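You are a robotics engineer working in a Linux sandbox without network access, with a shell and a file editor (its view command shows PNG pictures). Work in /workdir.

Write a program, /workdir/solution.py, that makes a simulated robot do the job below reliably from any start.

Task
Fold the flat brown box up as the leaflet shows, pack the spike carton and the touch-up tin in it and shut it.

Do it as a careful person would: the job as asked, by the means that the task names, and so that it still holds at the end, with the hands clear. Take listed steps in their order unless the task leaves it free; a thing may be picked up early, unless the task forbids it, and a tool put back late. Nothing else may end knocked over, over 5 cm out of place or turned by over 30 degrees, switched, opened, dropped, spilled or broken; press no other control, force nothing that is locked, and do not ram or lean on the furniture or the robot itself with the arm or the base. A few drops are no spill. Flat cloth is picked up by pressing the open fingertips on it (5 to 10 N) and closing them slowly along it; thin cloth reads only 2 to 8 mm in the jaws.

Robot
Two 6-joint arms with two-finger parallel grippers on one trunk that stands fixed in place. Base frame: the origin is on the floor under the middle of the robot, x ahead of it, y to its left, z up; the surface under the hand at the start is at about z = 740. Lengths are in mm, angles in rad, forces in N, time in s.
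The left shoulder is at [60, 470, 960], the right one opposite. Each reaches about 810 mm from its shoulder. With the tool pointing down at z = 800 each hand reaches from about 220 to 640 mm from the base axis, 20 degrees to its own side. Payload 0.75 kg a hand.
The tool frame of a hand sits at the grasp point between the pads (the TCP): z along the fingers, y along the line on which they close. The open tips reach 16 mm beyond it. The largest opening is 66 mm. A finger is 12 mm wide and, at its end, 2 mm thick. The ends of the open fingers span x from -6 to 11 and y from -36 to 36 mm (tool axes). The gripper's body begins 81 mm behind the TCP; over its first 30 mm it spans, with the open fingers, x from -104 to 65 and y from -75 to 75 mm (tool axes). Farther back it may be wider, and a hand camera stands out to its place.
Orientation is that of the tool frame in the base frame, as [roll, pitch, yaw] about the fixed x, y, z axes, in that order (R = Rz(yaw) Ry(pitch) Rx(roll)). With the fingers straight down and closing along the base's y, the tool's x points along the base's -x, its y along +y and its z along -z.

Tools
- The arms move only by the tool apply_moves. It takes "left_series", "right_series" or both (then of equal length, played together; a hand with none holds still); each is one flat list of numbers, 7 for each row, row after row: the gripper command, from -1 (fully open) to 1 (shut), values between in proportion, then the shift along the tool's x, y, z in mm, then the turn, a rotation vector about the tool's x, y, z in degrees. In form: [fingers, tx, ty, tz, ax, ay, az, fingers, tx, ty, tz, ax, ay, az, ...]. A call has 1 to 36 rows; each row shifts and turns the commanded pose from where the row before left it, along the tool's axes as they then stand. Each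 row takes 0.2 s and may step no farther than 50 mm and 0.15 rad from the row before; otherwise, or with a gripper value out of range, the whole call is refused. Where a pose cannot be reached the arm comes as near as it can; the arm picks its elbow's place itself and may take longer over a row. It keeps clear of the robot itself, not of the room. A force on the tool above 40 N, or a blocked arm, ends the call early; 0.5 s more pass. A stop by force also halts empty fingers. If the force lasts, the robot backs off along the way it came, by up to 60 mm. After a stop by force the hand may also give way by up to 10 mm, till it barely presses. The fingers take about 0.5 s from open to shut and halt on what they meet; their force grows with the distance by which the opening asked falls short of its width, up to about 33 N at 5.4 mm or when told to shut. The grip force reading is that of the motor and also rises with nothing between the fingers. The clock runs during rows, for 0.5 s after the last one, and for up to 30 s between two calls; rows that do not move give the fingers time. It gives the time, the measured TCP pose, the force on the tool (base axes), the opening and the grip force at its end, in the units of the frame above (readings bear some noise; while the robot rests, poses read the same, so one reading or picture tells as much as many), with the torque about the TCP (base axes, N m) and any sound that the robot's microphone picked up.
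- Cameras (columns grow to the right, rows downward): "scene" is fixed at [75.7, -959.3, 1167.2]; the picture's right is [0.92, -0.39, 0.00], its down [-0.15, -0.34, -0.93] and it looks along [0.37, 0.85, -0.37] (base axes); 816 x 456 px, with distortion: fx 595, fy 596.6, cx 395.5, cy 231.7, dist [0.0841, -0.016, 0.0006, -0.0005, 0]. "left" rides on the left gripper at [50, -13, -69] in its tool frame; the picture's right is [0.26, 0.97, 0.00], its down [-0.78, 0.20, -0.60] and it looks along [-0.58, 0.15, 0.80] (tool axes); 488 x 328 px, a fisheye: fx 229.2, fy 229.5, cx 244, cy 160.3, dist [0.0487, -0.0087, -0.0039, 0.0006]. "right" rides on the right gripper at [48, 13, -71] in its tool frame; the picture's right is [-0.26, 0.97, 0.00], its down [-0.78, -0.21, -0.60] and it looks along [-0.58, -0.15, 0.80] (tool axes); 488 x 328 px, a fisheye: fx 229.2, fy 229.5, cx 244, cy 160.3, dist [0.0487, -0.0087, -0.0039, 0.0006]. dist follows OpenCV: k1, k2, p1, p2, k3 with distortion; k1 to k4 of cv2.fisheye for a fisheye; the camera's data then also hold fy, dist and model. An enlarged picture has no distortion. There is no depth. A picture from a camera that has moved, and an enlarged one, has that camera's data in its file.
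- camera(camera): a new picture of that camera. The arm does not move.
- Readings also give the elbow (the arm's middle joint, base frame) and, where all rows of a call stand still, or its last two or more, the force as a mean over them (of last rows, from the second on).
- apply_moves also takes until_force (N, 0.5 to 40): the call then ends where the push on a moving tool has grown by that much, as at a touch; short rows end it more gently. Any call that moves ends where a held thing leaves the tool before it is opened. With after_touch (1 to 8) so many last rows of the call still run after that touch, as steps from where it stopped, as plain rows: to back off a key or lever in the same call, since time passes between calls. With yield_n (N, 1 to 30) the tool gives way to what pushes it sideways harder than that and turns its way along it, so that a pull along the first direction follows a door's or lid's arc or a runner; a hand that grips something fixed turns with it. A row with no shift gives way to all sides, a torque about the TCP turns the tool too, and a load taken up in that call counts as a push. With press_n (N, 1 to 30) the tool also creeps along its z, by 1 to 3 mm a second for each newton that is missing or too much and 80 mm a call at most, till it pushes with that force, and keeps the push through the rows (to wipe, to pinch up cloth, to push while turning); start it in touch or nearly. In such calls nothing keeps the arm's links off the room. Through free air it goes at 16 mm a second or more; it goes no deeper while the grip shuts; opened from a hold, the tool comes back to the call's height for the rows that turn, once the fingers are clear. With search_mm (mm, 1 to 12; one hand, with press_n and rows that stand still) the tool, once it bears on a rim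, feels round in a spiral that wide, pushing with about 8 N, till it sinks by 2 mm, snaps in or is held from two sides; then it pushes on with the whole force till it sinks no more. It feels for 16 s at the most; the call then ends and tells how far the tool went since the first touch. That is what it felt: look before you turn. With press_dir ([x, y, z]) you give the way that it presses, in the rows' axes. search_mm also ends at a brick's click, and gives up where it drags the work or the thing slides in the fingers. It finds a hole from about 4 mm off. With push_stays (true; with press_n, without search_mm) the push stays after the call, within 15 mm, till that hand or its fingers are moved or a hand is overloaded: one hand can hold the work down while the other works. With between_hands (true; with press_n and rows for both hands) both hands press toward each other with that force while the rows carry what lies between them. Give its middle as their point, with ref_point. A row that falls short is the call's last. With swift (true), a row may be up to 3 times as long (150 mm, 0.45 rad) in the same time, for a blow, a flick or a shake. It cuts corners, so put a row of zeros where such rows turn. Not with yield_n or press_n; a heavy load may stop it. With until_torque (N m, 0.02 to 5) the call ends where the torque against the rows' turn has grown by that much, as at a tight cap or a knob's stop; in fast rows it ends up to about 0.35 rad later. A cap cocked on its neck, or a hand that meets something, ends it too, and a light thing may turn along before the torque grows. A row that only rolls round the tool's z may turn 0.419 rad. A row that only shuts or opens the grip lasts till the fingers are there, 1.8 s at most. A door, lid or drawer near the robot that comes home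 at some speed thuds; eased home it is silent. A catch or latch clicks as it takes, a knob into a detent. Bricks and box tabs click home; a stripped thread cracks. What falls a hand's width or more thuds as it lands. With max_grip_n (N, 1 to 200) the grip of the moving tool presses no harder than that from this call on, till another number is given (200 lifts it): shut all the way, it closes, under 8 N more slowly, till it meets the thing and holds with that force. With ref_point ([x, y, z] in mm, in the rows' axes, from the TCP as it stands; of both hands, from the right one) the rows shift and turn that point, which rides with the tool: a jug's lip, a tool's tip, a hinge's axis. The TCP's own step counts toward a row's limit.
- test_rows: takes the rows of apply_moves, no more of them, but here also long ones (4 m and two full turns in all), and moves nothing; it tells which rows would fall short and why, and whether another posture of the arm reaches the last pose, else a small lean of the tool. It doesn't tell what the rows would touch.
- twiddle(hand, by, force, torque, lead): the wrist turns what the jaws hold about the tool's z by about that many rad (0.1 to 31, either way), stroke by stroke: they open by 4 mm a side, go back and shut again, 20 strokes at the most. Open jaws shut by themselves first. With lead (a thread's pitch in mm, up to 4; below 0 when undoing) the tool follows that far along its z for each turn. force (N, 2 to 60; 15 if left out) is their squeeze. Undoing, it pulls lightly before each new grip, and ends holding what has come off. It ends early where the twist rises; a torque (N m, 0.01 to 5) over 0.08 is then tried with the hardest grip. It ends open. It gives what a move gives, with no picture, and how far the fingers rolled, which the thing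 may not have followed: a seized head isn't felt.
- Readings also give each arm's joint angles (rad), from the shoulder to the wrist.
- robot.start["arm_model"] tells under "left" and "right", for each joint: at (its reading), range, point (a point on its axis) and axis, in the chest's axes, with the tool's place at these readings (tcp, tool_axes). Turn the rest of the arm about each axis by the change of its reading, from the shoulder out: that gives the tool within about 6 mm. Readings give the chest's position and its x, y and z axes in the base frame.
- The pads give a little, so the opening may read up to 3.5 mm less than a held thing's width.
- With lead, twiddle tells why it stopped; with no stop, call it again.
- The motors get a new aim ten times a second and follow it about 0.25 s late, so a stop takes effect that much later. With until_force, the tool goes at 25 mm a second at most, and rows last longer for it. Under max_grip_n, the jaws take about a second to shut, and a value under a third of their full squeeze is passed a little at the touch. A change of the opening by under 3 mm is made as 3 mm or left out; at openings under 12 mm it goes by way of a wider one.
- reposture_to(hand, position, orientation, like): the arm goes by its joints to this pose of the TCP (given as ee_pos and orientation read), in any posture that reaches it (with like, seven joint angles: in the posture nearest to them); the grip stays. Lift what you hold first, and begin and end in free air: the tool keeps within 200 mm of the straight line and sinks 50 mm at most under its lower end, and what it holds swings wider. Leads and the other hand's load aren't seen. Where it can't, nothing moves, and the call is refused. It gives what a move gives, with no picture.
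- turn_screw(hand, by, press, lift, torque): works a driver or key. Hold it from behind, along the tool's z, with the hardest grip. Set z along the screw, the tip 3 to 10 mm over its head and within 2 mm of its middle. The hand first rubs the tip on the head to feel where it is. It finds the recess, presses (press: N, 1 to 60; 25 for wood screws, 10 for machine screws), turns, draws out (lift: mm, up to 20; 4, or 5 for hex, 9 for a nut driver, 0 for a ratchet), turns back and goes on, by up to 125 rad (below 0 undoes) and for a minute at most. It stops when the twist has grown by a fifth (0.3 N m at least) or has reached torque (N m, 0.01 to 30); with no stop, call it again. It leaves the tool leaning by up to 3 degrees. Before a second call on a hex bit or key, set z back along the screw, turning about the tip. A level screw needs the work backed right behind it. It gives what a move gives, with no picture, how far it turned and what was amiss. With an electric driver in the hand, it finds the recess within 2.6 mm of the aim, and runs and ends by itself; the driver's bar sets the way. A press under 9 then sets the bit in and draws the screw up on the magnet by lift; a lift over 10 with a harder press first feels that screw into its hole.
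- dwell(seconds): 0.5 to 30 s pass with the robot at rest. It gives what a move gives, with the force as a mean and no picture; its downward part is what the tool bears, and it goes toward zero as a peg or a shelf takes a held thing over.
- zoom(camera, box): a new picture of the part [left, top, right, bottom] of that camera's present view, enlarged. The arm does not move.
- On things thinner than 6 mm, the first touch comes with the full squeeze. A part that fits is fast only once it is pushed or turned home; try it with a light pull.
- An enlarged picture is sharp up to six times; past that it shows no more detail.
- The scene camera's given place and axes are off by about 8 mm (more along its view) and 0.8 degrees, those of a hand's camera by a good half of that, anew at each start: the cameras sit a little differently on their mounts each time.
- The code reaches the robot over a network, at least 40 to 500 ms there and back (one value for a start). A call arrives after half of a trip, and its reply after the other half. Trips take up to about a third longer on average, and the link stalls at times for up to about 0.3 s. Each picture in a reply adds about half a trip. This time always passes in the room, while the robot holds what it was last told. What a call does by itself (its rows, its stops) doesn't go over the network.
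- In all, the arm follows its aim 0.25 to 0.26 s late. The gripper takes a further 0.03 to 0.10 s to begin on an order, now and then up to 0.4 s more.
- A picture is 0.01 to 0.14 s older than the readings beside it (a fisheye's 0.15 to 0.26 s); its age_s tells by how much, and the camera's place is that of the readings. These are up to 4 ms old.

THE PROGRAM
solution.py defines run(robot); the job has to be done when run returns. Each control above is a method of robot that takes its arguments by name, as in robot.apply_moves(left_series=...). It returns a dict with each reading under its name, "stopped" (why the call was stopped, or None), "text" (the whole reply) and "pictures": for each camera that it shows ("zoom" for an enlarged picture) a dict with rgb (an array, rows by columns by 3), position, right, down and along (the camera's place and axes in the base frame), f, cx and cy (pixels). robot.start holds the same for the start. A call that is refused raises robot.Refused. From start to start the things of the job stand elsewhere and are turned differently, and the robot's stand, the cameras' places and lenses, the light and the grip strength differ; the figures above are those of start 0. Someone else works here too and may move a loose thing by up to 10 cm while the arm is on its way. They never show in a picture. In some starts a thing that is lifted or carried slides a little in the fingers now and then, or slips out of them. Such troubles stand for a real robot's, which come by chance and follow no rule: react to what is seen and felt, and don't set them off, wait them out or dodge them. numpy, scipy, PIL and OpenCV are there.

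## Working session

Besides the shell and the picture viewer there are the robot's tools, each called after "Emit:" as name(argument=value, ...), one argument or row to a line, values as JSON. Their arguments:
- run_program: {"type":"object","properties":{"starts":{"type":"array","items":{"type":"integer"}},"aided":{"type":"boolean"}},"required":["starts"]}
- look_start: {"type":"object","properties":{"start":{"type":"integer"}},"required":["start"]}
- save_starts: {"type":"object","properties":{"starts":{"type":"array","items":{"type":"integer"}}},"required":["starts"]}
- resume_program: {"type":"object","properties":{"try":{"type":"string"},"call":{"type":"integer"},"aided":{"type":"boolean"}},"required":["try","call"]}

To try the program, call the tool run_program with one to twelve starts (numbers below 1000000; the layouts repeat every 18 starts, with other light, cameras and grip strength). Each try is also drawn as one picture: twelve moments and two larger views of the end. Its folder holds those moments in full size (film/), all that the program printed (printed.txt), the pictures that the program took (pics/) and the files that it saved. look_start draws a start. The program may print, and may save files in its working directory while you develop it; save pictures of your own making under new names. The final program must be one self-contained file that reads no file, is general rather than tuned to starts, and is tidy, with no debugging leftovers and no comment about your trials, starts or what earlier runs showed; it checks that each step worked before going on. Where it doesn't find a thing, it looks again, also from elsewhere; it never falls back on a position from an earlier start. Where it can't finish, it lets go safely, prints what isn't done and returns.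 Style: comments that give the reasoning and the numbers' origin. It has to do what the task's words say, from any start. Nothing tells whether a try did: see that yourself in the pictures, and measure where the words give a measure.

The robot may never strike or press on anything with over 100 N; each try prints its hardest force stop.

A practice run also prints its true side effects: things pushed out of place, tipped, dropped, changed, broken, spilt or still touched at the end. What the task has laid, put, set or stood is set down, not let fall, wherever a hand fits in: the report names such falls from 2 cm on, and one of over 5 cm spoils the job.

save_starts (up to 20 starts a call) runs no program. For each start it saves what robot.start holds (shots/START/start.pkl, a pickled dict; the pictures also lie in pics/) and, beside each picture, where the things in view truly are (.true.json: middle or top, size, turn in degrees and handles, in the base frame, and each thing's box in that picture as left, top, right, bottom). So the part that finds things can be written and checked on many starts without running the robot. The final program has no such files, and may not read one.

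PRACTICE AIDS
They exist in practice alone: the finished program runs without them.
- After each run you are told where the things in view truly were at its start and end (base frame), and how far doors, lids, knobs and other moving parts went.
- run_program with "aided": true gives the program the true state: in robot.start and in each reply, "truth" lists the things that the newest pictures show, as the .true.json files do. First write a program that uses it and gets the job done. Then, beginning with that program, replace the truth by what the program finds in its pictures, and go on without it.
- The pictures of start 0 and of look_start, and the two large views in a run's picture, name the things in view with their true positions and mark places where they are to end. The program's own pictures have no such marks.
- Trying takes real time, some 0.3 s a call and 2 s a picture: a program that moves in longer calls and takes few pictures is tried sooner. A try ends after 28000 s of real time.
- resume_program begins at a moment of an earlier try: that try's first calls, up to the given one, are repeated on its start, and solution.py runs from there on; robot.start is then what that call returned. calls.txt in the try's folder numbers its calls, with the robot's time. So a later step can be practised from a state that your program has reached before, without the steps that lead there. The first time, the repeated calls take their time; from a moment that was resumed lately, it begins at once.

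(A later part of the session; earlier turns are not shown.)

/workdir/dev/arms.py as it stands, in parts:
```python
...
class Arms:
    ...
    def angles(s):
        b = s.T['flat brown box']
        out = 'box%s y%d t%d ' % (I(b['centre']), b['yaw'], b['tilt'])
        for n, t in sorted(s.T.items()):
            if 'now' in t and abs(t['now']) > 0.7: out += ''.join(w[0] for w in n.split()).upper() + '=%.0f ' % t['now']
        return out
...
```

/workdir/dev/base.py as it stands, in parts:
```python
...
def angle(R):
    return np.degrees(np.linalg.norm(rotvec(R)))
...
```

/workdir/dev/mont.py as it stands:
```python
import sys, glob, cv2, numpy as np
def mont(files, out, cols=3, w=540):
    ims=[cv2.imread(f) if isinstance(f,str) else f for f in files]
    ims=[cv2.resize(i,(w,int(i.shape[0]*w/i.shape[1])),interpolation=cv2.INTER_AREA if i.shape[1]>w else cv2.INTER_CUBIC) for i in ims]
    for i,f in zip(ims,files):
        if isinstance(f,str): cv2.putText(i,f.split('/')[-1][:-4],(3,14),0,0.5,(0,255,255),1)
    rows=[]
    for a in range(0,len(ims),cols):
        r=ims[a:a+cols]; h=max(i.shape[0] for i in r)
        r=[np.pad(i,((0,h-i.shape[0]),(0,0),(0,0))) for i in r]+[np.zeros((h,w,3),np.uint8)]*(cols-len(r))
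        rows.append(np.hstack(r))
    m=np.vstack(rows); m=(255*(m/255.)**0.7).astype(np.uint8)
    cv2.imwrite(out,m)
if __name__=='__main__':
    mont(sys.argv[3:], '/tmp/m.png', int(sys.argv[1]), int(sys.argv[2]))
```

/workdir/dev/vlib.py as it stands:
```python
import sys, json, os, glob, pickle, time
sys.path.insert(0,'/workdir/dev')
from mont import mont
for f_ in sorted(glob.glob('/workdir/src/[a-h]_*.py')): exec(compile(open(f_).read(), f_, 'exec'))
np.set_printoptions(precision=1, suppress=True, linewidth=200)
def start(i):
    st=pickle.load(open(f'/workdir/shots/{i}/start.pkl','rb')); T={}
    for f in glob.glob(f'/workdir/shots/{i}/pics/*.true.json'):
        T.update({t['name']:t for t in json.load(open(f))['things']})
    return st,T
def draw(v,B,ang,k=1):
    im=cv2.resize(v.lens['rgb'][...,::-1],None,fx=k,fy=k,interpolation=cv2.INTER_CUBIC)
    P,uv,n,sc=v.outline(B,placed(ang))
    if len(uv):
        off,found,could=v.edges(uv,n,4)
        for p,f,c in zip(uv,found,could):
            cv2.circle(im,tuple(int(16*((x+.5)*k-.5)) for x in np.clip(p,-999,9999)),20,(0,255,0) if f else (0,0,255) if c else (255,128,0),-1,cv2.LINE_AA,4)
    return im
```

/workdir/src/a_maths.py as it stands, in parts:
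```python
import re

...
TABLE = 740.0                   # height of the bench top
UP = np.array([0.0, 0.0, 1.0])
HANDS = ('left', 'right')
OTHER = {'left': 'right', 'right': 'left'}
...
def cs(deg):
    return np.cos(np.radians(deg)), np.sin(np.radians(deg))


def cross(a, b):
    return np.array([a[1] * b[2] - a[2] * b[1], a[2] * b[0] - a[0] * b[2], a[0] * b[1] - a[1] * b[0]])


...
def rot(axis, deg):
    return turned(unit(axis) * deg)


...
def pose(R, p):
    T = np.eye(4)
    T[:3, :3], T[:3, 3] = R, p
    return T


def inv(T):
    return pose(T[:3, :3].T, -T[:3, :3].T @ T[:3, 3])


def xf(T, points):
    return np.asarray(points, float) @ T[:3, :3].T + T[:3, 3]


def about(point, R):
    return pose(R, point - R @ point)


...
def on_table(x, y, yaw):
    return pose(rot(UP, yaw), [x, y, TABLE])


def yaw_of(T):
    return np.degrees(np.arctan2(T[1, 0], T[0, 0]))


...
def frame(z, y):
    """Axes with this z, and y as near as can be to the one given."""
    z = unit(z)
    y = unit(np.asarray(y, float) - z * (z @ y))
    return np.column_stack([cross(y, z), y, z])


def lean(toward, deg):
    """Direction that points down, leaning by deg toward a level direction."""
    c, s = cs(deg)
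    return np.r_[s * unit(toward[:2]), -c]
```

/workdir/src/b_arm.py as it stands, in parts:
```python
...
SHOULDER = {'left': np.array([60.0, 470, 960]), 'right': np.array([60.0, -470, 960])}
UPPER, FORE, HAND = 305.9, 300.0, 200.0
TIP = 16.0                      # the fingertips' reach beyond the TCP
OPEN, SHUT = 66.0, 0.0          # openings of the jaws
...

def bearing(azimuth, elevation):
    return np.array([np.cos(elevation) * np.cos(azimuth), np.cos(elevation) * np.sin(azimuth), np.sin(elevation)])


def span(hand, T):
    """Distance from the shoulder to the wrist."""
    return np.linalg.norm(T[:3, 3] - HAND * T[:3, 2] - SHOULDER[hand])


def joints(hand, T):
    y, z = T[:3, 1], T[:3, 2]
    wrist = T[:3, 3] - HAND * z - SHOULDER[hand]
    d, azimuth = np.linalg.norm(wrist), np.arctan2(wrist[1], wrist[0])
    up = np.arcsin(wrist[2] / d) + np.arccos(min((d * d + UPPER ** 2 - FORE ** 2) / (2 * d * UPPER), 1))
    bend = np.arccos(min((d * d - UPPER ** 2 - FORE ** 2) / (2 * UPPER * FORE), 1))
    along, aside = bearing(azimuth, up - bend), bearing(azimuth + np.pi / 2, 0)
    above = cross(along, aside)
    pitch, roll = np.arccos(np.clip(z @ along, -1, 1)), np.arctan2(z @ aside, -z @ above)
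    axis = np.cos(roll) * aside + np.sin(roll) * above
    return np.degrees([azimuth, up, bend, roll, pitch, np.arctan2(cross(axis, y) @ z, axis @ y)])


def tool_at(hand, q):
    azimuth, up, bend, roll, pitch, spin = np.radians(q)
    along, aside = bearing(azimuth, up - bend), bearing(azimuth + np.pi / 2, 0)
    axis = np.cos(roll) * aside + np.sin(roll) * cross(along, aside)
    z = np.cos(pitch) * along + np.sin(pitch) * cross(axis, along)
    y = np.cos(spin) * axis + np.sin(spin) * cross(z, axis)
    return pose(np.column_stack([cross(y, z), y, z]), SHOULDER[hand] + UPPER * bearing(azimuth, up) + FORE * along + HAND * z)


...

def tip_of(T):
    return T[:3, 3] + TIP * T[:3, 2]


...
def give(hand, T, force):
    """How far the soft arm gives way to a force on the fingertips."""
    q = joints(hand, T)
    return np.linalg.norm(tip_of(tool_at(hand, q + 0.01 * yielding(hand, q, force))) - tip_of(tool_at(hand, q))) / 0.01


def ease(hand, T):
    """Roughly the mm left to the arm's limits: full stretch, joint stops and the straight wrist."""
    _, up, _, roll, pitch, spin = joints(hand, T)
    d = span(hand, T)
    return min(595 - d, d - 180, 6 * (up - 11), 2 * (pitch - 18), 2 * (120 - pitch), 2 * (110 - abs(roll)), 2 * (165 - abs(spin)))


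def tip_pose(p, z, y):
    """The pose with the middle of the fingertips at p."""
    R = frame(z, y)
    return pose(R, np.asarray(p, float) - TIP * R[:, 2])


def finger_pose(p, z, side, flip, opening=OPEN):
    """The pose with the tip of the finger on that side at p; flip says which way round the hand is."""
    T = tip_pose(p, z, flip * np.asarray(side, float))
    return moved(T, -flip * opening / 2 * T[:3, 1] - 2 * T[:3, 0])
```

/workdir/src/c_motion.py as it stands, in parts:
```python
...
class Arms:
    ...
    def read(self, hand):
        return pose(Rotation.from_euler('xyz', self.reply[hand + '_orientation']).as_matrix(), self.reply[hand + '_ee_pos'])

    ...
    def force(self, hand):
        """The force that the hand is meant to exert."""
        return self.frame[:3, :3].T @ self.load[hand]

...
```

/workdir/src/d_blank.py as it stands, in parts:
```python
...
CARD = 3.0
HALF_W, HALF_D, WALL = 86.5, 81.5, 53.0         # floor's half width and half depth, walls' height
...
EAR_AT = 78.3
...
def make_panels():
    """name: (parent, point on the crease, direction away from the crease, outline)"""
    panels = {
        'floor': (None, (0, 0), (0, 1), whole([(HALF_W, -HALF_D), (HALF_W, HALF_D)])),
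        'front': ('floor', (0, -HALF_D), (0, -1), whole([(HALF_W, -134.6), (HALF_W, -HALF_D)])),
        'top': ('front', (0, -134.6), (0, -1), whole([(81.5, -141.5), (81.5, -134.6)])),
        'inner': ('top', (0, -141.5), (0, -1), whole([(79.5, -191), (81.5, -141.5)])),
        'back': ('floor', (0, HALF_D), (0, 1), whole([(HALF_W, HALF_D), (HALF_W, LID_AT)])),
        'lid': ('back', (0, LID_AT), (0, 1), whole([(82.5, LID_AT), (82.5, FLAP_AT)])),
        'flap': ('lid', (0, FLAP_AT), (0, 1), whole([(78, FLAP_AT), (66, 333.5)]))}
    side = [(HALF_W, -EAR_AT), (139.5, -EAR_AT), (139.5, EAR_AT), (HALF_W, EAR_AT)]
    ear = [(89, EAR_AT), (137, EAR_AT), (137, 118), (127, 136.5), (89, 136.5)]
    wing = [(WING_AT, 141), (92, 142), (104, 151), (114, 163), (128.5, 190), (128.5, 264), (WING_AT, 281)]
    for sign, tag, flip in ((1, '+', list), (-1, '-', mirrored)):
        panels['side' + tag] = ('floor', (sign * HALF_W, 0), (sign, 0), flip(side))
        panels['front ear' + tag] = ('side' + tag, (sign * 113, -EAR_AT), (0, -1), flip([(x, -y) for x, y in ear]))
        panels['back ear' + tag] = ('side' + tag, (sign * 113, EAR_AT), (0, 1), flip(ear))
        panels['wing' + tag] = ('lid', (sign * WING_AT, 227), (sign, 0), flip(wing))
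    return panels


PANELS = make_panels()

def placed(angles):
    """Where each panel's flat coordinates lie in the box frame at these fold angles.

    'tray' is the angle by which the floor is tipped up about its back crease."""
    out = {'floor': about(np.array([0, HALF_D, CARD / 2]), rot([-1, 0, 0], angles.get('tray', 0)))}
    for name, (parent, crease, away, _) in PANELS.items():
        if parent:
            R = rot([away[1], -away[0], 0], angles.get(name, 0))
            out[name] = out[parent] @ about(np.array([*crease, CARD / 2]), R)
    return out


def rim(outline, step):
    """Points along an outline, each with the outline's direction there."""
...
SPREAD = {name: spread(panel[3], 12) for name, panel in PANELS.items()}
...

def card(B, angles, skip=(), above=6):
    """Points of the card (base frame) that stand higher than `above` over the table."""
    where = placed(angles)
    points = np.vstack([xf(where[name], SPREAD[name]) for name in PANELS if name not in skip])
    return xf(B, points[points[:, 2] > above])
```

View /tmp/m.png

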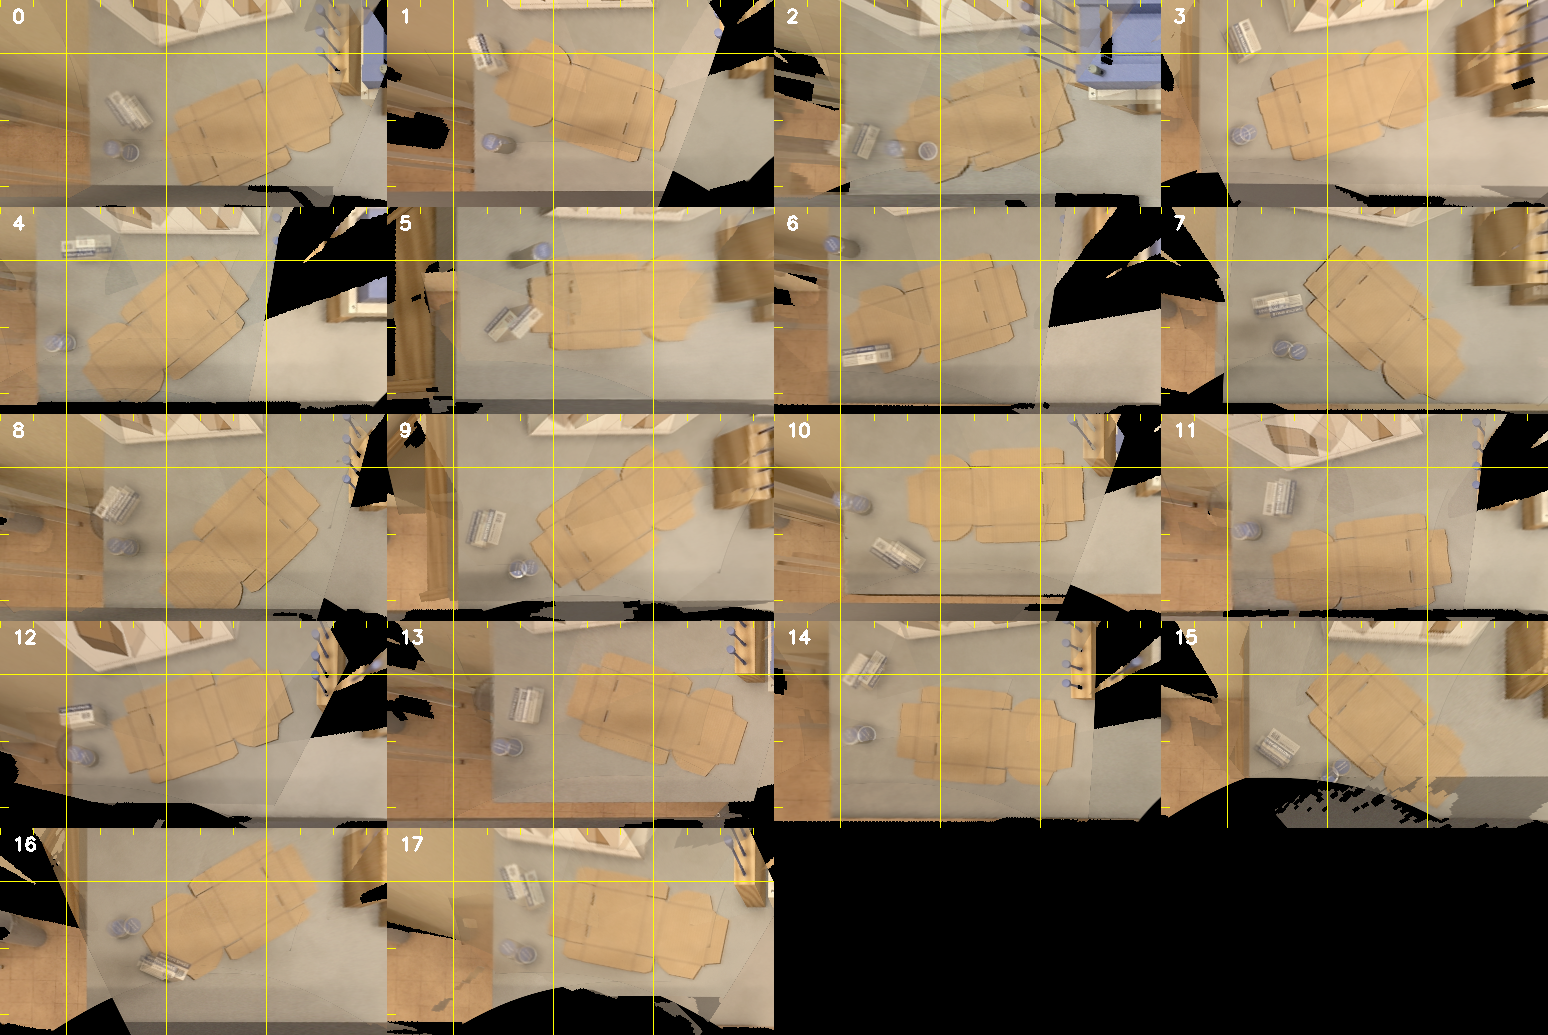

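```bash
cd /workdir; python3 - <<'E'
s=open('src/a_maths.py').read()
s=s.replace('''def cross(a, b):
    return np.array([a[1] * b[2] - a[2] * b[1], a[2] * b[0] - a[0] * b[2], a[0] * b[1] - a[1] * b[0]])
''','''def dot(a, b):
    return (a * b).sum(-1)


def cross(a, b):
    return a[..., [1, 2, 0]] * b[..., [2, 0, 1]] - a[..., [2, 0, 1]] * b[..., [1, 2, 0]]
''')
s=s.replace('''def yaw_of(T):
    return np.degrees(np.arctan2(T[1, 0], T[0, 0]))
''','''def place_of(T):
    return np.array([T[0, 3], T[1, 3], np.degrees(np.arctan2(T[1, 0], T[0, 0]))])
''')
open('src/a_maths.py','w').write(s)
s=open('src/b_arm.py').read()
a=s.index('def bearing'); b=s.index('def tool_at')
s=s[:a]+'''def bearing(azimuth, elevation):
    return np.stack([np.cos(elevation) * np.cos(azimuth), np.cos(elevation) * np.sin(azimuth), np.sin(elevation)], -1)


def wrist_of(hand, T):
    """From the shoulder to the wrist. Like `joints` and `ease`, it takes one pose or an array of them."""
    return T[..., :3, 3] - HAND * T[..., :3, 2] - SHOULDER[hand]


def joints(hand, T):
    y, z, wrist = T[..., :3, 1], T[..., :3, 2], wrist_of(hand, T)
    d, azimuth = np.sqrt(dot(wrist, wrist)), np.arctan2(wrist[..., 1], wrist[..., 0])
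    up = np.arcsin(wrist[..., 2] / d) + np.arccos(np.minimum((d * d + UPPER ** 2 - FORE ** 2) / (2 * d * UPPER), 1))
    bend = np.arccos(np.minimum((d * d - UPPER ** 2 - FORE ** 2) / (2 * UPPER * FORE), 1))
    along, aside = bearing(azimuth, up - bend), bearing(azimuth + np.pi / 2, 0 * d)
    above = cross(along, aside)
    pitch, roll = np.arccos(np.clip(dot(z, along), -1, 1)), np.arctan2(dot(z, aside), -dot(z, above))
    axis = np.cos(roll)[..., None] * aside + np.sin(roll)[..., None] * above
    return np.degrees([azimuth, up, bend, roll, pitch, np.arctan2(dot(cross(axis, y), z), dot(axis, y))])


'''+s[b:]
a=s.index('def ease'); b=s.index('def tip_pose')
s=s[:a]+'''def ease(hand, T):
    """Roughly the mm left to the arm's limits: full stretch, joint stops and the straight wrist."""
    _, up, _, roll, pitch, spin = joints(hand, T)
    d = np.linalg.norm(wrist_of(hand, T), axis=-1)
    return np.min([595 - d, d - 180, 6 * (up - 11), 2 * (pitch - 18), 2 * (120 - pitch),
                   2 * (110 - abs(roll)), 2 * (165 - abs(spin))], 0)


'''+s[b:]
s=s.replace('''def tip_of(T):
    return T[:3, 3] + TIP * T[:3, 2]''','''def tip_of(T):
    return T[..., :3, 3] + TIP * T[..., :3, 2]''')
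open('src/b_arm.py','w').write(s)
s=open('src/d_blank.py').read()
s=s.replace("'floor': (None, (0, 0), (0, 1), whole","'floor': (None, (0, HALF_D), (0, -1), whole").replace("'back': ('floor', (0, HALF_D)","'back': (None, (0, HALF_D)")
a=s.index('def placed'); b=s.index('def rim')
s=s[:a]+'''def placed(angles):
    """Where each panel's flat coordinates lie in the box frame at these fold angles.

    The floor and the back wall share a crease that lies on the bench; their angles count from the bench."""
    out = {None: np.eye(4)}
    for name, (parent, crease, away, _) in PANELS.items():
        out[name] = out[parent]
        if angles.get(name):
            out[name] = out[parent] @ about(np.array([*crease, CARD / 2]), rot([away[1], -away[0], 0], angles[name]))
    return out


'''+s[b:]
a=s.index('def card(')
s=s[:a]+'''def card(angles, skip=(), above=6):
    """Points of the card that stand higher than `above` over the bench."""
    where = placed(angles)
    points = np.vstack([xf(where[name], SPREAD[name]) for name in PANELS if name not in skip])
    return points[points[:, 2] > above]
'''
open('src/d_blank.py','w').write(s)
E
cat > src/f_plan.py <<'E'

# ---------------------------------------------------------------- choosing poses
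# A margin is roughly the mm left to the nearest limit of an arm or to the nearest thing in its way.

AMPLE = 35.0                    # more margin than this is no better
# The hand as balls (x, y, z, radius; tool frame), from the given spans and from pictures of the other hand.
FINGER_BALLS = np.array([(2, 2, 12, 5), (2, 4, 2, 7), (1, 8, -12, 10), (7, 13, -32, 12), (-7, 13, -32, 12),
                         (14, 15, -55, 14), (-14, 15, -55, 14), (16, 18, -75, 16), (-16, 18, -75, 16)], float)
BODY_BALLS = np.array([(x, y, -97, 18) for x in (-12, 12) for y in (-58, -30, 0, 30, 58)]
                      + [(56, 0, -74, 24), (40, 0, -100, 22), (-80, 0, -112, 30), (-50, 0, -115, 28),
                         (0, 0, -130, 44), (0, 0, -165, 42), (0, 0, -200, 44)], float)
TIPS, FINGERS = 4, 18           # how many of the first balls are the fingertips, and the fingers
ALL_LEANS = [(0, 0)] + [(tilt, azimuth) for tilt in (12, 24, 36, 44) for azimuth in range(0, 360, 30)]


def body(hand, T, opening):
    """Balls around the hand and the forearm (base frame), for one pose or an array of them."""
    finger = FINGER_BALLS + [0, opening / 2, 0, 0]
    balls = np.vstack([np.stack([finger, finger * [1, -1, 1, 1]], 1).reshape(-1, 4), BODY_BALLS])
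    centres = balls[:, :3] @ np.swapaxes(T[..., :3, :3], -1, -2) + T[..., None, :3, 3]
    azimuth, up, bend = np.radians(joints(hand, T)[:3])
    forearm = centres[..., -1:, :] - np.array([[50], [100], [150], [200]]) * bearing(azimuth, up - bend)[..., None, :]
    centres = np.concatenate([centres, forearm], -2)
    return np.concatenate([centres, np.broadcast_to(np.r_[balls[:, 3], [36] * 4][:, None], (*centres.shape[:-1], 1))], -1)


def gap(balls, others):
    """Least distance of each set of balls from other balls, or from points."""
    if not len(others):
        return np.full(balls.shape[:-2], 99.0)
    d = cdist(balls[..., :3].reshape(-1, 3), others[:, :3]) - (others[:, 3] if others.shape[1] > 3 else 0)
    return (d.min(1).reshape(balls.shape[:-1]) - balls[..., 3]).min(-1)


def room(balls):
    """Clearance from the bench (but for the fingers), the robot's base plate and the leaflet, which leans back."""
    x, _, z, r = np.moveaxis(balls, -1, 0)
    plate = np.hypot(np.maximum(x - 177, 0), np.maximum(z - 835, 0)) - r
    return np.minimum((z - r - TABLE)[..., FINGERS:].min(-1), np.minimum(plate, 690 + 0.3 * (z - TABLE) - x - r).min(-1))


def margin(hand, keys, points=(), skip=0):
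    """The margin over some (pose, opening) in the base frame, and the balls that they take up."""
    poses = np.array([T for T, _ in keys])
    least = min(ease(hand, poses).min(), AMPLE)
    if least < -15 or np.abs(np.diff(joints(hand, poses)[5])).max(initial=0) > 150:
        return -99.0, None
    balls = np.array([body(hand, T, opening) for T, opening in keys])
    return min(least, room(balls).min(), gap(balls[:, skip:], np.asarray(points)).min()), balls.reshape(-1, 4)


def poker(hand, tips, points, others=None, floor=-15.0, leans=ALL_LEANS, skip=0):
    """The best fixed orientation for a shut hand whose tip has to visit these places (base frame).

    For each place there are the points of card and the other hand's balls to keep clear of."""
    tips = np.array(tips, float)
    rolls = np.arange(-150, 181, 30)
    plain = np.array([frame(lean(cs(azimuth), tilt), cross(UP, tips[0] - SHOULDER[hand])) for tilt, azimuth in leans])
    R = (plain[:, None] @ np.array([rot(UP, roll) for roll in rolls])).reshape(-1, 3, 3)
    cost = (np.array(leans)[:, :1] / 12 + abs(rolls) / 90).ravel()
    T = np.tile(np.eye(4), (len(R), len(tips), 1, 1))
    T[..., :3, :3], T[..., :3, 3] = R[:, None], tips - TIP * R[:, None, :, 2]
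    bound = np.minimum(ease(hand, T).min(1), AMPLE) - cost
    best, order = (floor, None), np.argsort(-bound)
    for some in np.split(order, range(24, len(order), 24)):
        if bound[some[0]] <= best[0]:
            break
        balls = body(hand, T[some], SHUT)
        score = np.minimum(bound[some], room(balls).min(1) - cost[some])
        for k in range(len(tips)):
            if others is not None and score.max() > best[0]:
                score = np.minimum(score, gap(balls[:, k], others[k]) - 10 - cost[some])
            if score.max() > best[0]:
                score = np.minimum(score, gap(balls[:, k, skip:], points[k]) + 12 - cost[some])
        if score.max() > best[0]:
            best = score.max(), R[some[score.argmax()]]
    return best


def pair(B, options, spots, points, things, force=None):
    """Picks the working hand, its option, and the pose in which the other hand holds the card down.

    options: (cost, key poses with openings, the option), in the box frame B like the holder's spots, the
    points of standing card and the force. Returns the margin and (hand, option, holder's pose)."""
    ranked, points = [], np.vstack([xf(B, points), things])
    for cost, keys, option in options:
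        keys = [(B @ T, opening) for T, opening in keys]
        for hand in HANDS:
            m, balls = margin(hand, keys, things)
            if m > -15 and force is not None:
                # The robot calls an arm blocked once it trails its command by about 75 mm.
                m = min(m, 72 - give(hand, keys[0][0], B[:3, :3] @ force))
            ranked.append((m - cost, hand, balls, option))
    best = -15.0, None
    for m, hand, balls, option in sorted(ranked, key=lambda entry: -entry[0])[:8]:
        for cost, spot in spots(option):
            if m > best[0]:
                k, R = poker(OTHER[hand], [xf(B, spot)], [points], [balls], best[0] + cost)
                if R is not None:
                    best = min(m, k - cost), (hand, option, inv(B) @ pose(R, xf(B, spot) - TIP * R[:, 2]))
    return best


class Across:
    """Poses of an open hand whose outer finger works across a panel's crease.

    along: place along the crease; side: the hand's sideways lean; flip: which way round it is."""

    def __init__(self, name, along, side, flip):
        _, crease, away, outline = PANELS[name]
        self.out, self.side, self.flip, self.level = np.array([*away, 0.0]), side, flip, 0.0
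        self.aside = cross(self.out, UP)
        self.origin = np.array([*crease, 0]) + along * self.aside
        self.depth = max((np.array(outline) - crease) @ away)
        # A sideways lean lifts one corner of the fingertip; skewed like this, the low corner meets the edge.
        self.across = self.out + (name != 'front') * np.sign(side) * cs(11)[1] * self.aside

    def __call__(self, out, z, tilt=12, opening=OPEN):
        tip = self.origin + out * self.out + (z + self.level) * UP
        return finger_pose(tip, rot(self.out, self.side) @ lean(-self.out, tilt), self.across, self.flip, opening), opening

    def arc(self, angle, radius, lead=0.0, tilt=12, opening=OPEN):
        return self(radius * cs(angle)[0], radius * cs(angle)[1] + lead, tilt, opening)

    def behind(self, distance, aside=0.0):
        """A spot on the card on the other side of the crease."""
        return self.origin - distance * self.out + aside * self.aside + CARD * UP


def plan_fold(B, angles, things, name):
    options = []
    for along in (-20, 0, 20) if name.startswith('wing') else (-36, 0, 36):
        for side in (-24, -12, 0, 12, 24):
            for flip in (1, -1):
                at = Across(name, along, side, flip)
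                r = at.depth
                keys = [at(r + 10, 0), at(0.6 * r, 0.8 * r), at(-10, 0.8 * r, 22, 45), at(-0.6 * r, 0.4 * r, 30, 25)]
                options.append((abs(side) / 5, keys, at))
    # Farther than 100 mm from the crease, the holder lets the card between them bow up.
    spots = lambda at: [(0, at.behind(80)), (1, at.behind(100)), (3, at.behind(95, 15)), (3, at.behind(95, -15))]
    points = np.vstack([card({**angles, name: angle}) for angle in (90, 135)])
    return pair(B, options, spots, points, things, 15 * at.out)


def plan_ear(B, angles, things, name):
    sx, sy = (1 if name.endswith('+') else -1), (1 if name.startswith('back') else -1)

    def grip(angle, inward, flip):
        """The jaws around the ear, 34 mm from its crease and 24 mm up, with the ear at this angle."""
        c, s = cs(angle)
        middle = [sx * (HALF_W - inward - 34 * s), sy * (EAR_AT + 34 * c), 24]
        c, s = cs(max(angle, -6))
        return tip_pose(middle, -UP, [flip * sx * c, flip * sy * s, 0])

    options = [(0, [(grip(angle, 0, flip), 20) for angle in (-27, 30, 65, 100, 141)], partial(grip, flip=flip)) for flip in (1, -1)]
    spots = [(0, (-sx * 25, -sy * 40, CARD)), (1, (0, -sy * 55, CARD)), (2, (-sx * 25, -sy * 60, CARD))]
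    return pair(B, options, lambda _: spots, card(angles, skip=[name]), things)


def plan_front(B, angles, things):
    keys = [(121, 0, 22, 66), (81, 50, 22, 66), (124, 6, 30, 66), (33, 52, 24, 60), (-30, 57, 20, 45),
            (85, 105, 40, 50), (90, 37, 40, 50), (7, 37, 40, 50), (2, 10, 0, 30)]
    ways = [(abs(side) / 4 + abs(along) / 4, Across('front', along, side, flip))
            for along in (-10, 0, 10) for side in (-20, -10, 0, 10, 20) for flip in (1, -1)]
    spots = lambda at: [(0, at.behind(100)), (1, at.behind(100, 30)), (1, at.behind(100, -30))]
    return pair(B, [(cost, [at(*key) for key in keys], at) for cost, at in ways], spots, card({**angles, 'front': 90}), things)
E
sed -i 's/^import re$/import re\nfrom functools import partial/' src/a_maths.py
cat > /tmp/p1.py <<'E'
exec(open('/workdir/dev/vlib.py').read())
N=np.zeros((0,3)); S={'side+':92,'side-':92}; EA={**S,'front ear+':80,'front ear-':80,'back ear+':80,'back ear-':80}
for f,a in ((lambda B:plan_fold(B,{},N,'side+'),(415,-85,189)),(lambda B:plan_fold(B,{'side+':92},N,'side-'),(370,-125,184)),(lambda B:plan_ear(B,S,N,'back ear+'),(372,-3,180)),(lambda B:plan_front(B,EA,N),(380,-20,180))):
    t=time.time(); m,p=f(on_table(*a)); print(m,p and p[0],time.time()-t)
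E
python3 /tmp/p1.py
```

```text
11.514499512503217 right 0.3029961585998535
14.967284285086066 right 0.24351787567138672
18.749776661693545 right 0.07630276679992676
13.68737624533064 left 1.0747408866882324
```

```bash
cd /workdir; cat >> src/f_plan.py <<'E'


def alone(B, options, points, things, hands=HANDS, skip=TIPS):
    """Picks hand and option, as `pair` does, for work that takes one hand."""
    best, points = (-15.0, None), np.vstack([xf(B, points), things])
    for cost, keys, option in options:
        for hand in hands:
            m = margin(hand, [(B @ T, opening) for T, opening in keys], points, skip)[0] - cost
            if m > best[0]:
                best = m, (hand, option)
    return best


def from_front(y, z, tilt, swing, flip):
    """A shut hand in the box's middle plane that leans in from the front, swung aside by `swing`."""
    return tip_pose([0, y, z], rot([0, 1, 0], swing) @ lean([0, 1], tilt), [0, flip, 0])


def plan_lock(B, angles, things):
    ways = [(abs(swing) / 2, partial(from_front, tilt=42, swing=swing, flip=flip)) for swing in (0, -10, 10) for flip in (1, -1)]
    return alone(B, [(cost, [(at(-60, 75), SHUT), (at(-60, 45), SHUT)], at) for cost, at in ways], np.zeros((0, 3)), things)


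def on_front(tray, out=0.0):
    """A spot on the outside of the front wall, high enough to tip the tray by."""
    return xf(placed({'floor': tray})['floor'], [0, -83 - out, 36])


def plan_tip(B, angles, things):
    hand = 'left' if B[1, 1] < 0 else 'right'
    trays, spot = (0, 45, 90), xf(B, [0, 116, CARD])
    points = [np.vstack([xf(B, card({**angles, 'floor': tray})), things]) for tray in trays]
    toward = place_of(B)[2] + 90
    leans = lambda azimuth, tilts: [(tilt, azimuth + turn) for tilt in tilts for turn in (-30, -15, 0, 15, 30)]
    tips = [xf(B, on_front(tray)) for tray in trays]
    m, R = poker(hand, tips, points, leans=leans(toward, (38,)), skip=2 * TIPS)
    if R is None:
        return m, None
    balls = np.vstack([body(hand, pose(R, tip - TIP * R[:, 2]), SHUT) for tip in tips])
    k, holder = poker(OTHER[hand], [spot], [np.vstack(points)], [balls], leans=leans(toward + 180, (24, 36, 44)))
    return min(m, k), None if holder is None else (hand, B[:3, :3].T @ R, inv(B) @ pose(holder, spot - TIP * holder[:, 2]))


def plan_lower(B, angles, things):
    options = []
    for sx, flip, tilt in product((1, -1), (1, -1), (0, 18)):
        grip = tip_pose([sx * 85, -30, 35], lean([0, 1], tilt), [flip, 0, 0])
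        options.append((0, [(placed({'floor': tray})['floor'] @ grip, 40) for tray in (angles['floor'], 0)], grip))
    return alone(B, options, np.zeros((0, 3)), things)


def on_lid(back, lid, radius):
    """A spot on the outside of the lid, this far from its crease."""
    return xf(placed({'back': back, 'lid': lid})['lid'], [0, LID_AT + radius, -1])


def fork(spot, aside, flip):
    """An open hand behind the box: one fingertip on the lid, the other lower, where the back wall will be."""
    return finger_pose(spot + [aside, 0, 0], lean([0, -1], 38), [0, -1, 0], flip)


def plan_shut(B, angles, things):
    hand, nothing = 'left' if B[1, 1] < 0 else 'right', np.zeros((0, 3))
    spots = [on_lid(angles['back'], 0, 135) + [0, 30, -20], on_lid(74, 9, 120), on_lid(90, 16, 65), on_lid(90, 90, 50)]
    forks = [(abs(aside) / 10, partial(fork, aside=aside, flip=flip)) for aside in (0, -25, 25) for flip in (1, -1)]
    m, rear = alone(B, [(cost, [(at(spot), OPEN) for spot in spots], at) for cost, at in forks], nothing, things, [OTHER[hand]])
    keys = [(-86, 42, 45), (-125, 50, 45), (-110, 64, 20), (-66, 54, 20), (-45, 110, 20)]
    bars = [partial(from_front, swing=0, flip=flip) for flip in (1, -1)]
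    k, front = alone(B, [(0, [(at(*key), SHUT) for key in keys], at) for at in bars], nothing, things, [hand])
    return min(m, k), rear and front and (*rear, front[1])
E
sed -i 's/^from functools import partial$/from functools import partial\nfrom itertools import product/' src/a_maths.py
cat > /tmp/p2.py <<'E'
import os; os.environ['OMP_NUM_THREADS']=os.environ['OPENBLAS_NUM_THREADS']='1'
exec(open('/workdir/dev/vlib.py').read())
from multiprocessing import Pool
N=np.zeros((0,3)); S={'side+':92,'side-':92}; EA={**S,'front ear+':80,'front ear-':80,'back ear+':80,'back ear-':80}
TR={**EA,'front':90,'top':90,'inner':90,'front ear+':90,'front ear-':90}; UPT={**TR,'floor':36}
W={'wing+':100,'wing-':100}
F={'near':lambda B:plan_fold(B,{},N,'side+'),'far':lambda B:plan_fold(B,{'side+':92},N,'side-'),
 'be+':lambda B:plan_ear(B,S,N,'back ear+'),'be-':lambda B:plan_ear(B,EA,N,'back ear-'),'fe+':lambda B:plan_ear(B,EA,N,'front ear+'),'fe-':lambda B:plan_ear(B,EA,N,'front ear-'),
 'front':lambda B:plan_front(B,EA,N),'lock':lambda B:plan_lock(B,TR,N),'tip':lambda B:plan_tip(B,TR,N),
 'w+':lambda B:plan_fold(B,UPT,N,'wing+'),'w-':lambda B:plan_fold(B,{**UPT,'wing+':100},N,'wing-'),'flap':lambda B:plan_fold(B,{**UPT,**W},N,'flap'),
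 'lower':lambda B:plan_lower(B,UPT,N),'shut':lambda B:plan_shut(B,{**TR,'back':33},N)}
YS={'near':range(-200,201,40),'far':range(-200,201,40)}
for k in ('be+','be-','fe+','fe-'): YS[k]=range(-120,121,40)
for k in ('front','lock'): YS[k]=range(-120,161,40)
for k in ('tip','lower','shut'): YS[k]=range(-80,201,40)
for k in ('w+','w-','flap'): YS[k]=range(0,361,40)
def f(a):
    k,x,y,yaw=a; m,p=F[k](on_table(x,y,180+yaw)); return m
if __name__=='__main__':
  XS=(340,370,400,430); YAW=(-20,-10,0,10,20); out={}
  with Pool(2) as P:
    for k in sys.argv[1:]:
        A=[(k,x,y,yaw) for x in XS for yaw in YAW for y in YS[k]]
        R=np.array(P.map(f,A)).reshape(len(XS),len(YAW),-1); out[k]=R
        pickle.dump((XS,YAW,list(YS[k]),R),open(f'/tmp/map_{k}.pkl','wb'))
        print(k,'y=',list(YS[k]),' | blocks x=',XS,'rows yaw')
        for j,yaw in enumerate(YAW): print('%3d '%yaw+' | '.join(' '.join('%2d'%m if m>=0 else ' .' for m in R[i,j]) for i in range(len(XS))),flush=True)
E
time python3 /tmp/p2.py near far be+ be- fe+ fe- front lock tip w+ w- flap lower shut
```

```text
near y= [-200, -160, -120, -80, -40, 0, 40, 80, 120, 160, 200]  | blocks x= (340, 370, 400, 430) rows yaw
-20  .  .  .  .  .  .  .  .  .  .  . |  .  .  2  5  0  0  0  0  .  .  . |  .  .  2 10 19 21 16 11  6  3  . |  .  .  1 11 19 21 22 18 12 11  .
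-10  .  .  .  .  .  .  .  .  .  .  . |  .  .  .  .  .  .  .  .  .  .  . |  .  5  6  4  9 15 10 10 10  4  . |  .  .  7  7  7 12 12 12 11  9  .
  0  .  .  .  .  .  .  .  .  .  .  . |  .  .  .  .  .  .  .  .  .  .  . |  .  4  4  6  5  4  5  6  4  4  . |  .  .  9  8  8  6  8  8  9  .  .
 10  .  .  .  .  .  .  .  .  .  .  . |  .  .  .  .  .  .  .  .  .  .  . |  .  4 10 10 10 15  9  4  6  5  . |  .  9 11 12 12 12  7  7  7  .  .
 20  .  .  .  .  .  .  .  .  .  .  . |  .  .  .  0  0  0  0  5  2  .  . |  .  3  6 11 16 21 19 10  2  .  . |  . 11 12 18 22 21 19 11  1  .  .
far y= [-200, -160, -120, -80, -40, 0, 40, 80, 120, 160, 200]  | blocks x= (340, 370, 400, 430) rows yaw
-20  0 13 14  7  .  .  . 11 19 14  4 |  .  9 10  2  .  .  .  .  7 12  . |  .  5  5  .  .  .  .  .  .  .  . |  .  0  1  .  .  .  .  .  .  .  .
-10  2 16 15  8  .  .  9 16 17 15  . |  . 12 12  4  .  .  . 14 14 15  . |  .  9  9  0  .  .  .  .  8 13  . |  .  0  0  .  .  .  .  .  .  .  .
  0  . 14 14 11  2  .  2 11 14 14  . |  . 13 13  9  0  .  0  9 13 13  . |  . 13 15  6  .  .  .  6 15 13  . |  .  .  0  .  .  .  .  .  0  .  .
 10  . 15 17 16  9  .  .  8 15 16  2 |  . 15 14 14  .  .  .  4 12 12  . |  . 13  8  .  .  .  .  0  9  9  . |  .  .  .  .  .  .  .  .  0  0  .
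 20 13 15 19 11  .  .  .  7 14 13  0 | 13 12  7  .  .  .  .  2 10  9  . |  .  .  .  .  .  .  .  .  5  5  . |  .  .  .  .  .  .  .  .  1  0  .
be+ y= [-120, -80, -40, 0, 40, 80, 120]  | blocks x= (340, 370, 400, 430) rows yaw
-20  .  .  .  .  .  .  . | 16 16 16 16 16 16  . | 10 16 22 27 31  9  . |  4 10 16 21 25  .  .
-10  1  1  1  1  1  1  1 | 10  2  5 10 14 18  . | 18 10  3  4  8 12  . | 20 17 10  4  3  4  .
  0 17 15 15 10  5  1  4 | 25 20 20 17 12  8  3 | 28 28 26 24 19 14  . | 23 27 25 23 22 10  .
 10 15 14 16 20 20 21 21 | 21 18 19 20 21 21  8 | 28 25 23 23 24 24  . | 27 26 26 25 24 14  .
 20 17 15 16 17 18 17 20 | 18 17 17 20 20 21 11 | 22 22 20 22 21 20  . | 23 22 22 21 21 14  .
be- y= [-120, -80, -40, 0, 40, 80, 120]  | blocks x= (340, 370, 400, 430) rows yaw
-20 16 15 15 14 15 15  . | 13 15 14 15 16  .  . | 12 12 15 16 11  .  . | 12 13 16 18  .  .  .
-10 17 17 17 16 14  3  . | 17 17 16 15 16  .  . | 17 16 15 16  .  .  . | 14 15 15  5  .  .  .
  0 15 15 16 17 17  .  . | 15 16 17 17  2  .  . | 16 17 17 12  .  .  . | 17 17 17  .  .  .  .
 10 13 13 14 12  6  .  1 | 15 13 12 14  .  .  . | 15 14 14  .  .  .  . | 14 14  .  .  .  .  .
 20 16 13 13 13  .  .  3 | 17 14 13  .  .  .  . | 17 16  .  .  .  .  . | 16  .  .  .  .  .  .
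fe+ y= [-120, -80, -40, 0, 40, 80, 120]  | blocks x= (340, 370, 400, 430) rows yaw
-20 10 10  9  7  7  7  7 |  9 10 10 10  9  9  8 |  . 10 10 10 10  9  9 |  .  9 10 10 10 10  9
-10 12 13 10  9  9  9  9 |  8 12 13 13 12 10 10 |  . 12 12 13 13 12 11 |  . 12 12 13 13 13 12
  0  4  1  5 10 14 10 10 |  3  8 12 17 17 15 14 |  . 14 17 17 17 17 16 |  . 10 16 17 17 17 17
 10  1  1  1  1  1  1  1 |  . 16 14 10  5  2 10 |  . 12  8  4  3 10 11 |  .  4  3  4 10 11 11
 20  .  .  .  .  .  .  . |  . 15 16 16 16 16 11 |  .  9 15 16 16 12 10 |  .  . 15 15 13 10  4
fe- y= [-120, -80, -40, 0, 40, 80, 120]  | blocks x= (340, 370, 400, 430) rows yaw
-20  3  .  . 13 13 13 16 |  .  .  .  . 13 14 17 |  .  .  .  .  . 16 17 |  .  .  .  .  .  . 16
-10  1  .  6 12 14 13 13 |  .  .  . 14 12 13 15 |  .  .  .  . 14 14 15 |  .  .  .  .  . 14 14
  0  .  . 17 17 16 15 15 |  .  .  2 17 17 16 15 |  .  .  . 12 17 17 16 |  .  .  .  . 17 17 17
 10  .  3 14 16 17 17 17 |  .  . 16 15 16 17 17 |  .  .  . 16 15 16 17 |  .  .  .  5 15 15 14
 20  . 15 15 14 15 15 16 |  .  . 16 15 14 15 13 |  .  . 11 16 15 12 12 |  .  .  . 18 16 13 12
front y= [-120, -80, -40, 0, 40, 80, 120, 160]  | blocks x= (340, 370, 400, 430) rows yaw
-20 11 11 11 11 13 13 12 10 |  6 11 12 14 11 13 13 14 |  8 10 11 12 13 15 13 15 |  . 13 12 12 12 13 12  3
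-10 10 13 14 13 11 11 11 12 |  5 13 14 14 13 12 13 16 |  . 12 13 14 14 15 16 10 |  .  7 12 13 14 14 15  8
  0  4 13 14 15 11 11 11 13 |  . 14 13 14 14 14 16 17 |  .  7 14 13 16 15 15  9 |  .  6 14 14 16 16 14  6
 10  . 13 13 13 13 16 15 15 |  . 11 14 14 14 17 18 12 |  .  9 14 15 14 15 17 10 |  .  . 15 14 14 14 14  7
 20  . 14 13 15 17 16 15 15 |  .  7 15 14 15 16 15 12 |  .  2 14 15 14 14 15  9 |  .  . 11 13 15 14 11  7
lock y= [-120, -80, -40, 0, 40, 80, 120, 160]  | blocks x= (340, 370, 400, 430) rows yaw
-20 35 35 35 35 35 35 35 35 | 35 35 35 35 35 35 35 35 | 30 35 35 35 35 35 35 35 | 22 30 35 35 35 35 35 35
-10 35 35 35 35 35 35 35 35 | 35 35 35 35 35 35 35 35 | 35 35 35 35 35 35 35 35 | 33 35 35 35 35 35 35 35
  0 30 30 30 30 30 32 35 35 | 30 30 30 30 31 35 35 35 | 31 30 30 32 35 35 35 35 | 35 35 35 35 35 35 35 35
 10 11 12 14 18 23 28 30 30 | 18 18 20 23 27 30 30 33 | 25 24 25 28 30 30 30 35 | 30 30 30 30 30 30 32 35
 20 26  .  .  1  2  2  6 15 | 15  .  1  5 11 17 22 29 |  3  3  5  9 14 20 26 30 | 10  9 10 14 18 23 29 30
tip y= [-80, -40, 0, 40, 80, 120, 160, 200]  | blocks x= (340, 370, 400, 430) rows yaw
-20  2 18 18 16 17 18 20 20 |  . 17 18 18 17 16 18 19 |  . 15 20 18 18 17 15 17 |  .  3 22 20 18 18 17 20
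-10  . 11 23 22 22 20 18 18 |  . 14 23 23 22 22 21 21 |  .  . 22 23 23 22 22 21 |  .  . 15 22 23 23 22 22
  0  . 13 22 23 22 23 23 23 |  .  . 22 22 23 22 23 23 |  .  . 13 22 22 23 24 24 |  .  .  8 23 24 24 24 24
 10  .  . 22 24 23 24 24 24 |  .  . 13 24 24 23 24 24 |  .  .  9 25 24 24 24 22 |  .  .  . 17 25 24 24 19
 20  .  1 15 24 24 25 25 22 |  .  .  9 24 24 24 25 22 |  .  .  1 18 24 24 21 16 |  .  .  . 11 24 22 16 13
w+ y= [0, 40, 80, 120, 160, 200, 240, 280, 320, 360]  | blocks x= (340, 370, 400, 430) rows yaw
-20  .  .  .  .  .  .  .  .  .  . |  .  .  .  .  .  .  .  .  .  . |  .  .  .  .  .  .  .  .  .  . |  .  .  .  .  .  .  .  .  .  .
-10  .  .  .  .  .  .  .  .  .  . |  .  .  .  .  .  .  .  .  .  . |  .  .  .  .  .  .  .  .  .  . |  .  .  3  4  4  8 14 11 10  9
  0  .  .  .  .  .  .  .  .  .  . |  .  .  .  .  .  .  .  .  .  . |  .  .  3  8 10 10  7 12 11  5 |  .  .  .  8  9  7  4 11 11  4
 10  .  .  1  4  4  4  4  0  .  . |  .  .  8  8  9 12  9  5  5  4 |  .  .  .  8  9  9  8  4  6  . |  .  .  .  4  9  9  7  1  .  .
 20  .  .  5  7 11 17 18 10  0  . |  .  .  3  8 11 16 14 10  .  . |  .  .  .  7 10 13 13 10  0  . |  .  .  .  . 10 13 13  9  1  .
w- y= [0, 40, 80, 120, 160, 200, 240, 280, 320, 360]  | blocks x= (340, 370, 400, 430) rows yaw
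-20  5 11 13 12  8  0  .  .  .  . |  4 21 14 10  5  .  5  4  3  . |  . 18 15  9  1  .  . 18 17 12 |  . 11 12  4  .  .  .  . 15 18
-10  2 17 15  9  6  .  2 11 11 10 |  . 13 18 11  2  .  1 11 16 13 |  .  9 15  7  .  .  .  9 17 18 |  .  0 10  4  .  .  .  .  7 16
  0  . 13 15 14  6  .  .  3 12 15 |  .  1 14 12  3  .  .  0  9 15 |  .  . 13 10  0  .  .  .  7 14 |  .  . 11  4  .  .  .  .  .  7
 10  .  . 16 13  .  .  .  .  4 12 |  .  5  8  .  .  .  .  .  0  9 |  .  .  .  .  .  .  .  .  .  0 |  .  .  .  .  .  .  .  .  .  .
 20  .  .  .  .  .  .  .  .  .  1 |  .  .  .  .  .  .  .  .  .  . |  .  .  .  .  .  .  .  .  .  . |  .  .  .  .  .  .  .  .  .  .
flap y= [0, 40, 80, 120, 160, 200, 240, 280, 320, 360]  | blocks x= (340, 370, 400, 430) rows yaw
-20  9 20 19 19 17 15 15 16 21 24 | 19 25 21 21 20 20 21 21 24 25 | 11 21 22 20 20 21 21 24 25 24 |  9 20 24 22 21 21 24 25 26 14
-10 12 22 21 22 21 21 21 21 23 22 | 10 23 24 23 21 20 21 23 22 23 |  5 17 25 24 21 21 23 22 23 24 |  . 16 25 25 23 23 22 22 26 19
  0  9 18 21 21 21 21 22 21 20 21 |  . 16 21 22 22 22 21 20 21 19 |  . 12 21 22 22 20 19 20 16 13 |  .  8 16 19 20 19 16 13 10  6
 10  1 20 20 19 19 19 14  9  6  . |  . 14 19 19 17 12 10  5  .  . |  .  2 17 14 13  8  3  .  .  . |  .  1 14 10  5  0  .  .  .  .
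 20  . 13 14 13  8  2  .  .  .  . |  .  3 11  6  0  .  .  .  .  . |  .  1  3  .  .  .  .  .  .  . |  .  .  .  .  .  .  .  .  .  .
lower y= [-80, -40, 0, 40, 80, 120, 160, 200]  | blocks x= (340, 370, 400, 430) rows yaw
-20 31 11 35 35 35 33 35 35 | 20  7 35 35 35 35 35 35 | 14  . 24 35 35 35 35 35 |  .  . 11 35 35 35 35 35
-10 31 16 27 25 34 34 35 35 | 35  2 16 31 35 35 35 35 | 24  4  6 35 33 35 35 35 | 11 11  3 27 35 35 35 35
  0 35 29  8 19 25 30 35 35 | 35 21 15 24 19 35 35 35 | 35 21 21 21 25 34 35 35 | 30 27 18  7 31 27 35 35
 10 30 24 24 24  9 30 32 35 | 35 35 31 24 14 25 35 35 | 35 35 35 12 19 18 35 35 | 35 35 33  . 22 20 30 35
 20 26 22 22 22 13 24 22 34 | 35 35 35 35 12 16 30 35 | 35 35 35 27 16 10 23 35 | 35 35 35 13  4 16 15 32
shut y= [-80, -40, 0, 40, 80, 120, 160, 200]  | blocks x= (340, 370, 400, 430) rows yaw
-20  .  .  .  .  .  .  .  . |  1  .  .  .  .  .  .  . |  4  .  .  .  .  .  .  . |  .  3  1  0  3  2  .  .
-10 12  7  3  1  1  4  7  1 | 16 11  8  7  7 11 11  6 | 20 16 14 13 15 19 15  9 |  4 22 20 20 23 25 20  7
  0 20 23 21 20 20 23 28 24 | 25 29 27 26 28 31 33 22 | 30 32 32 32 32 35 35 17 | 19 35 35 35 35 35 32  .
 10  0  .  .  .  1  9 16 18 |  6 11 13 13 17 23 22 16 | 10 14 20 26 30 29 29  . | 14 18 23 28 34 32 11  .
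 20  .  .  .  .  .  .  .  . |  .  .  .  .  .  .  .  . |  .  .  .  .  .  .  6  . |  .  0  .  1  5 11  .  .
real	3m3.311s
user	5m20.940s
sys	0m0.347s
```

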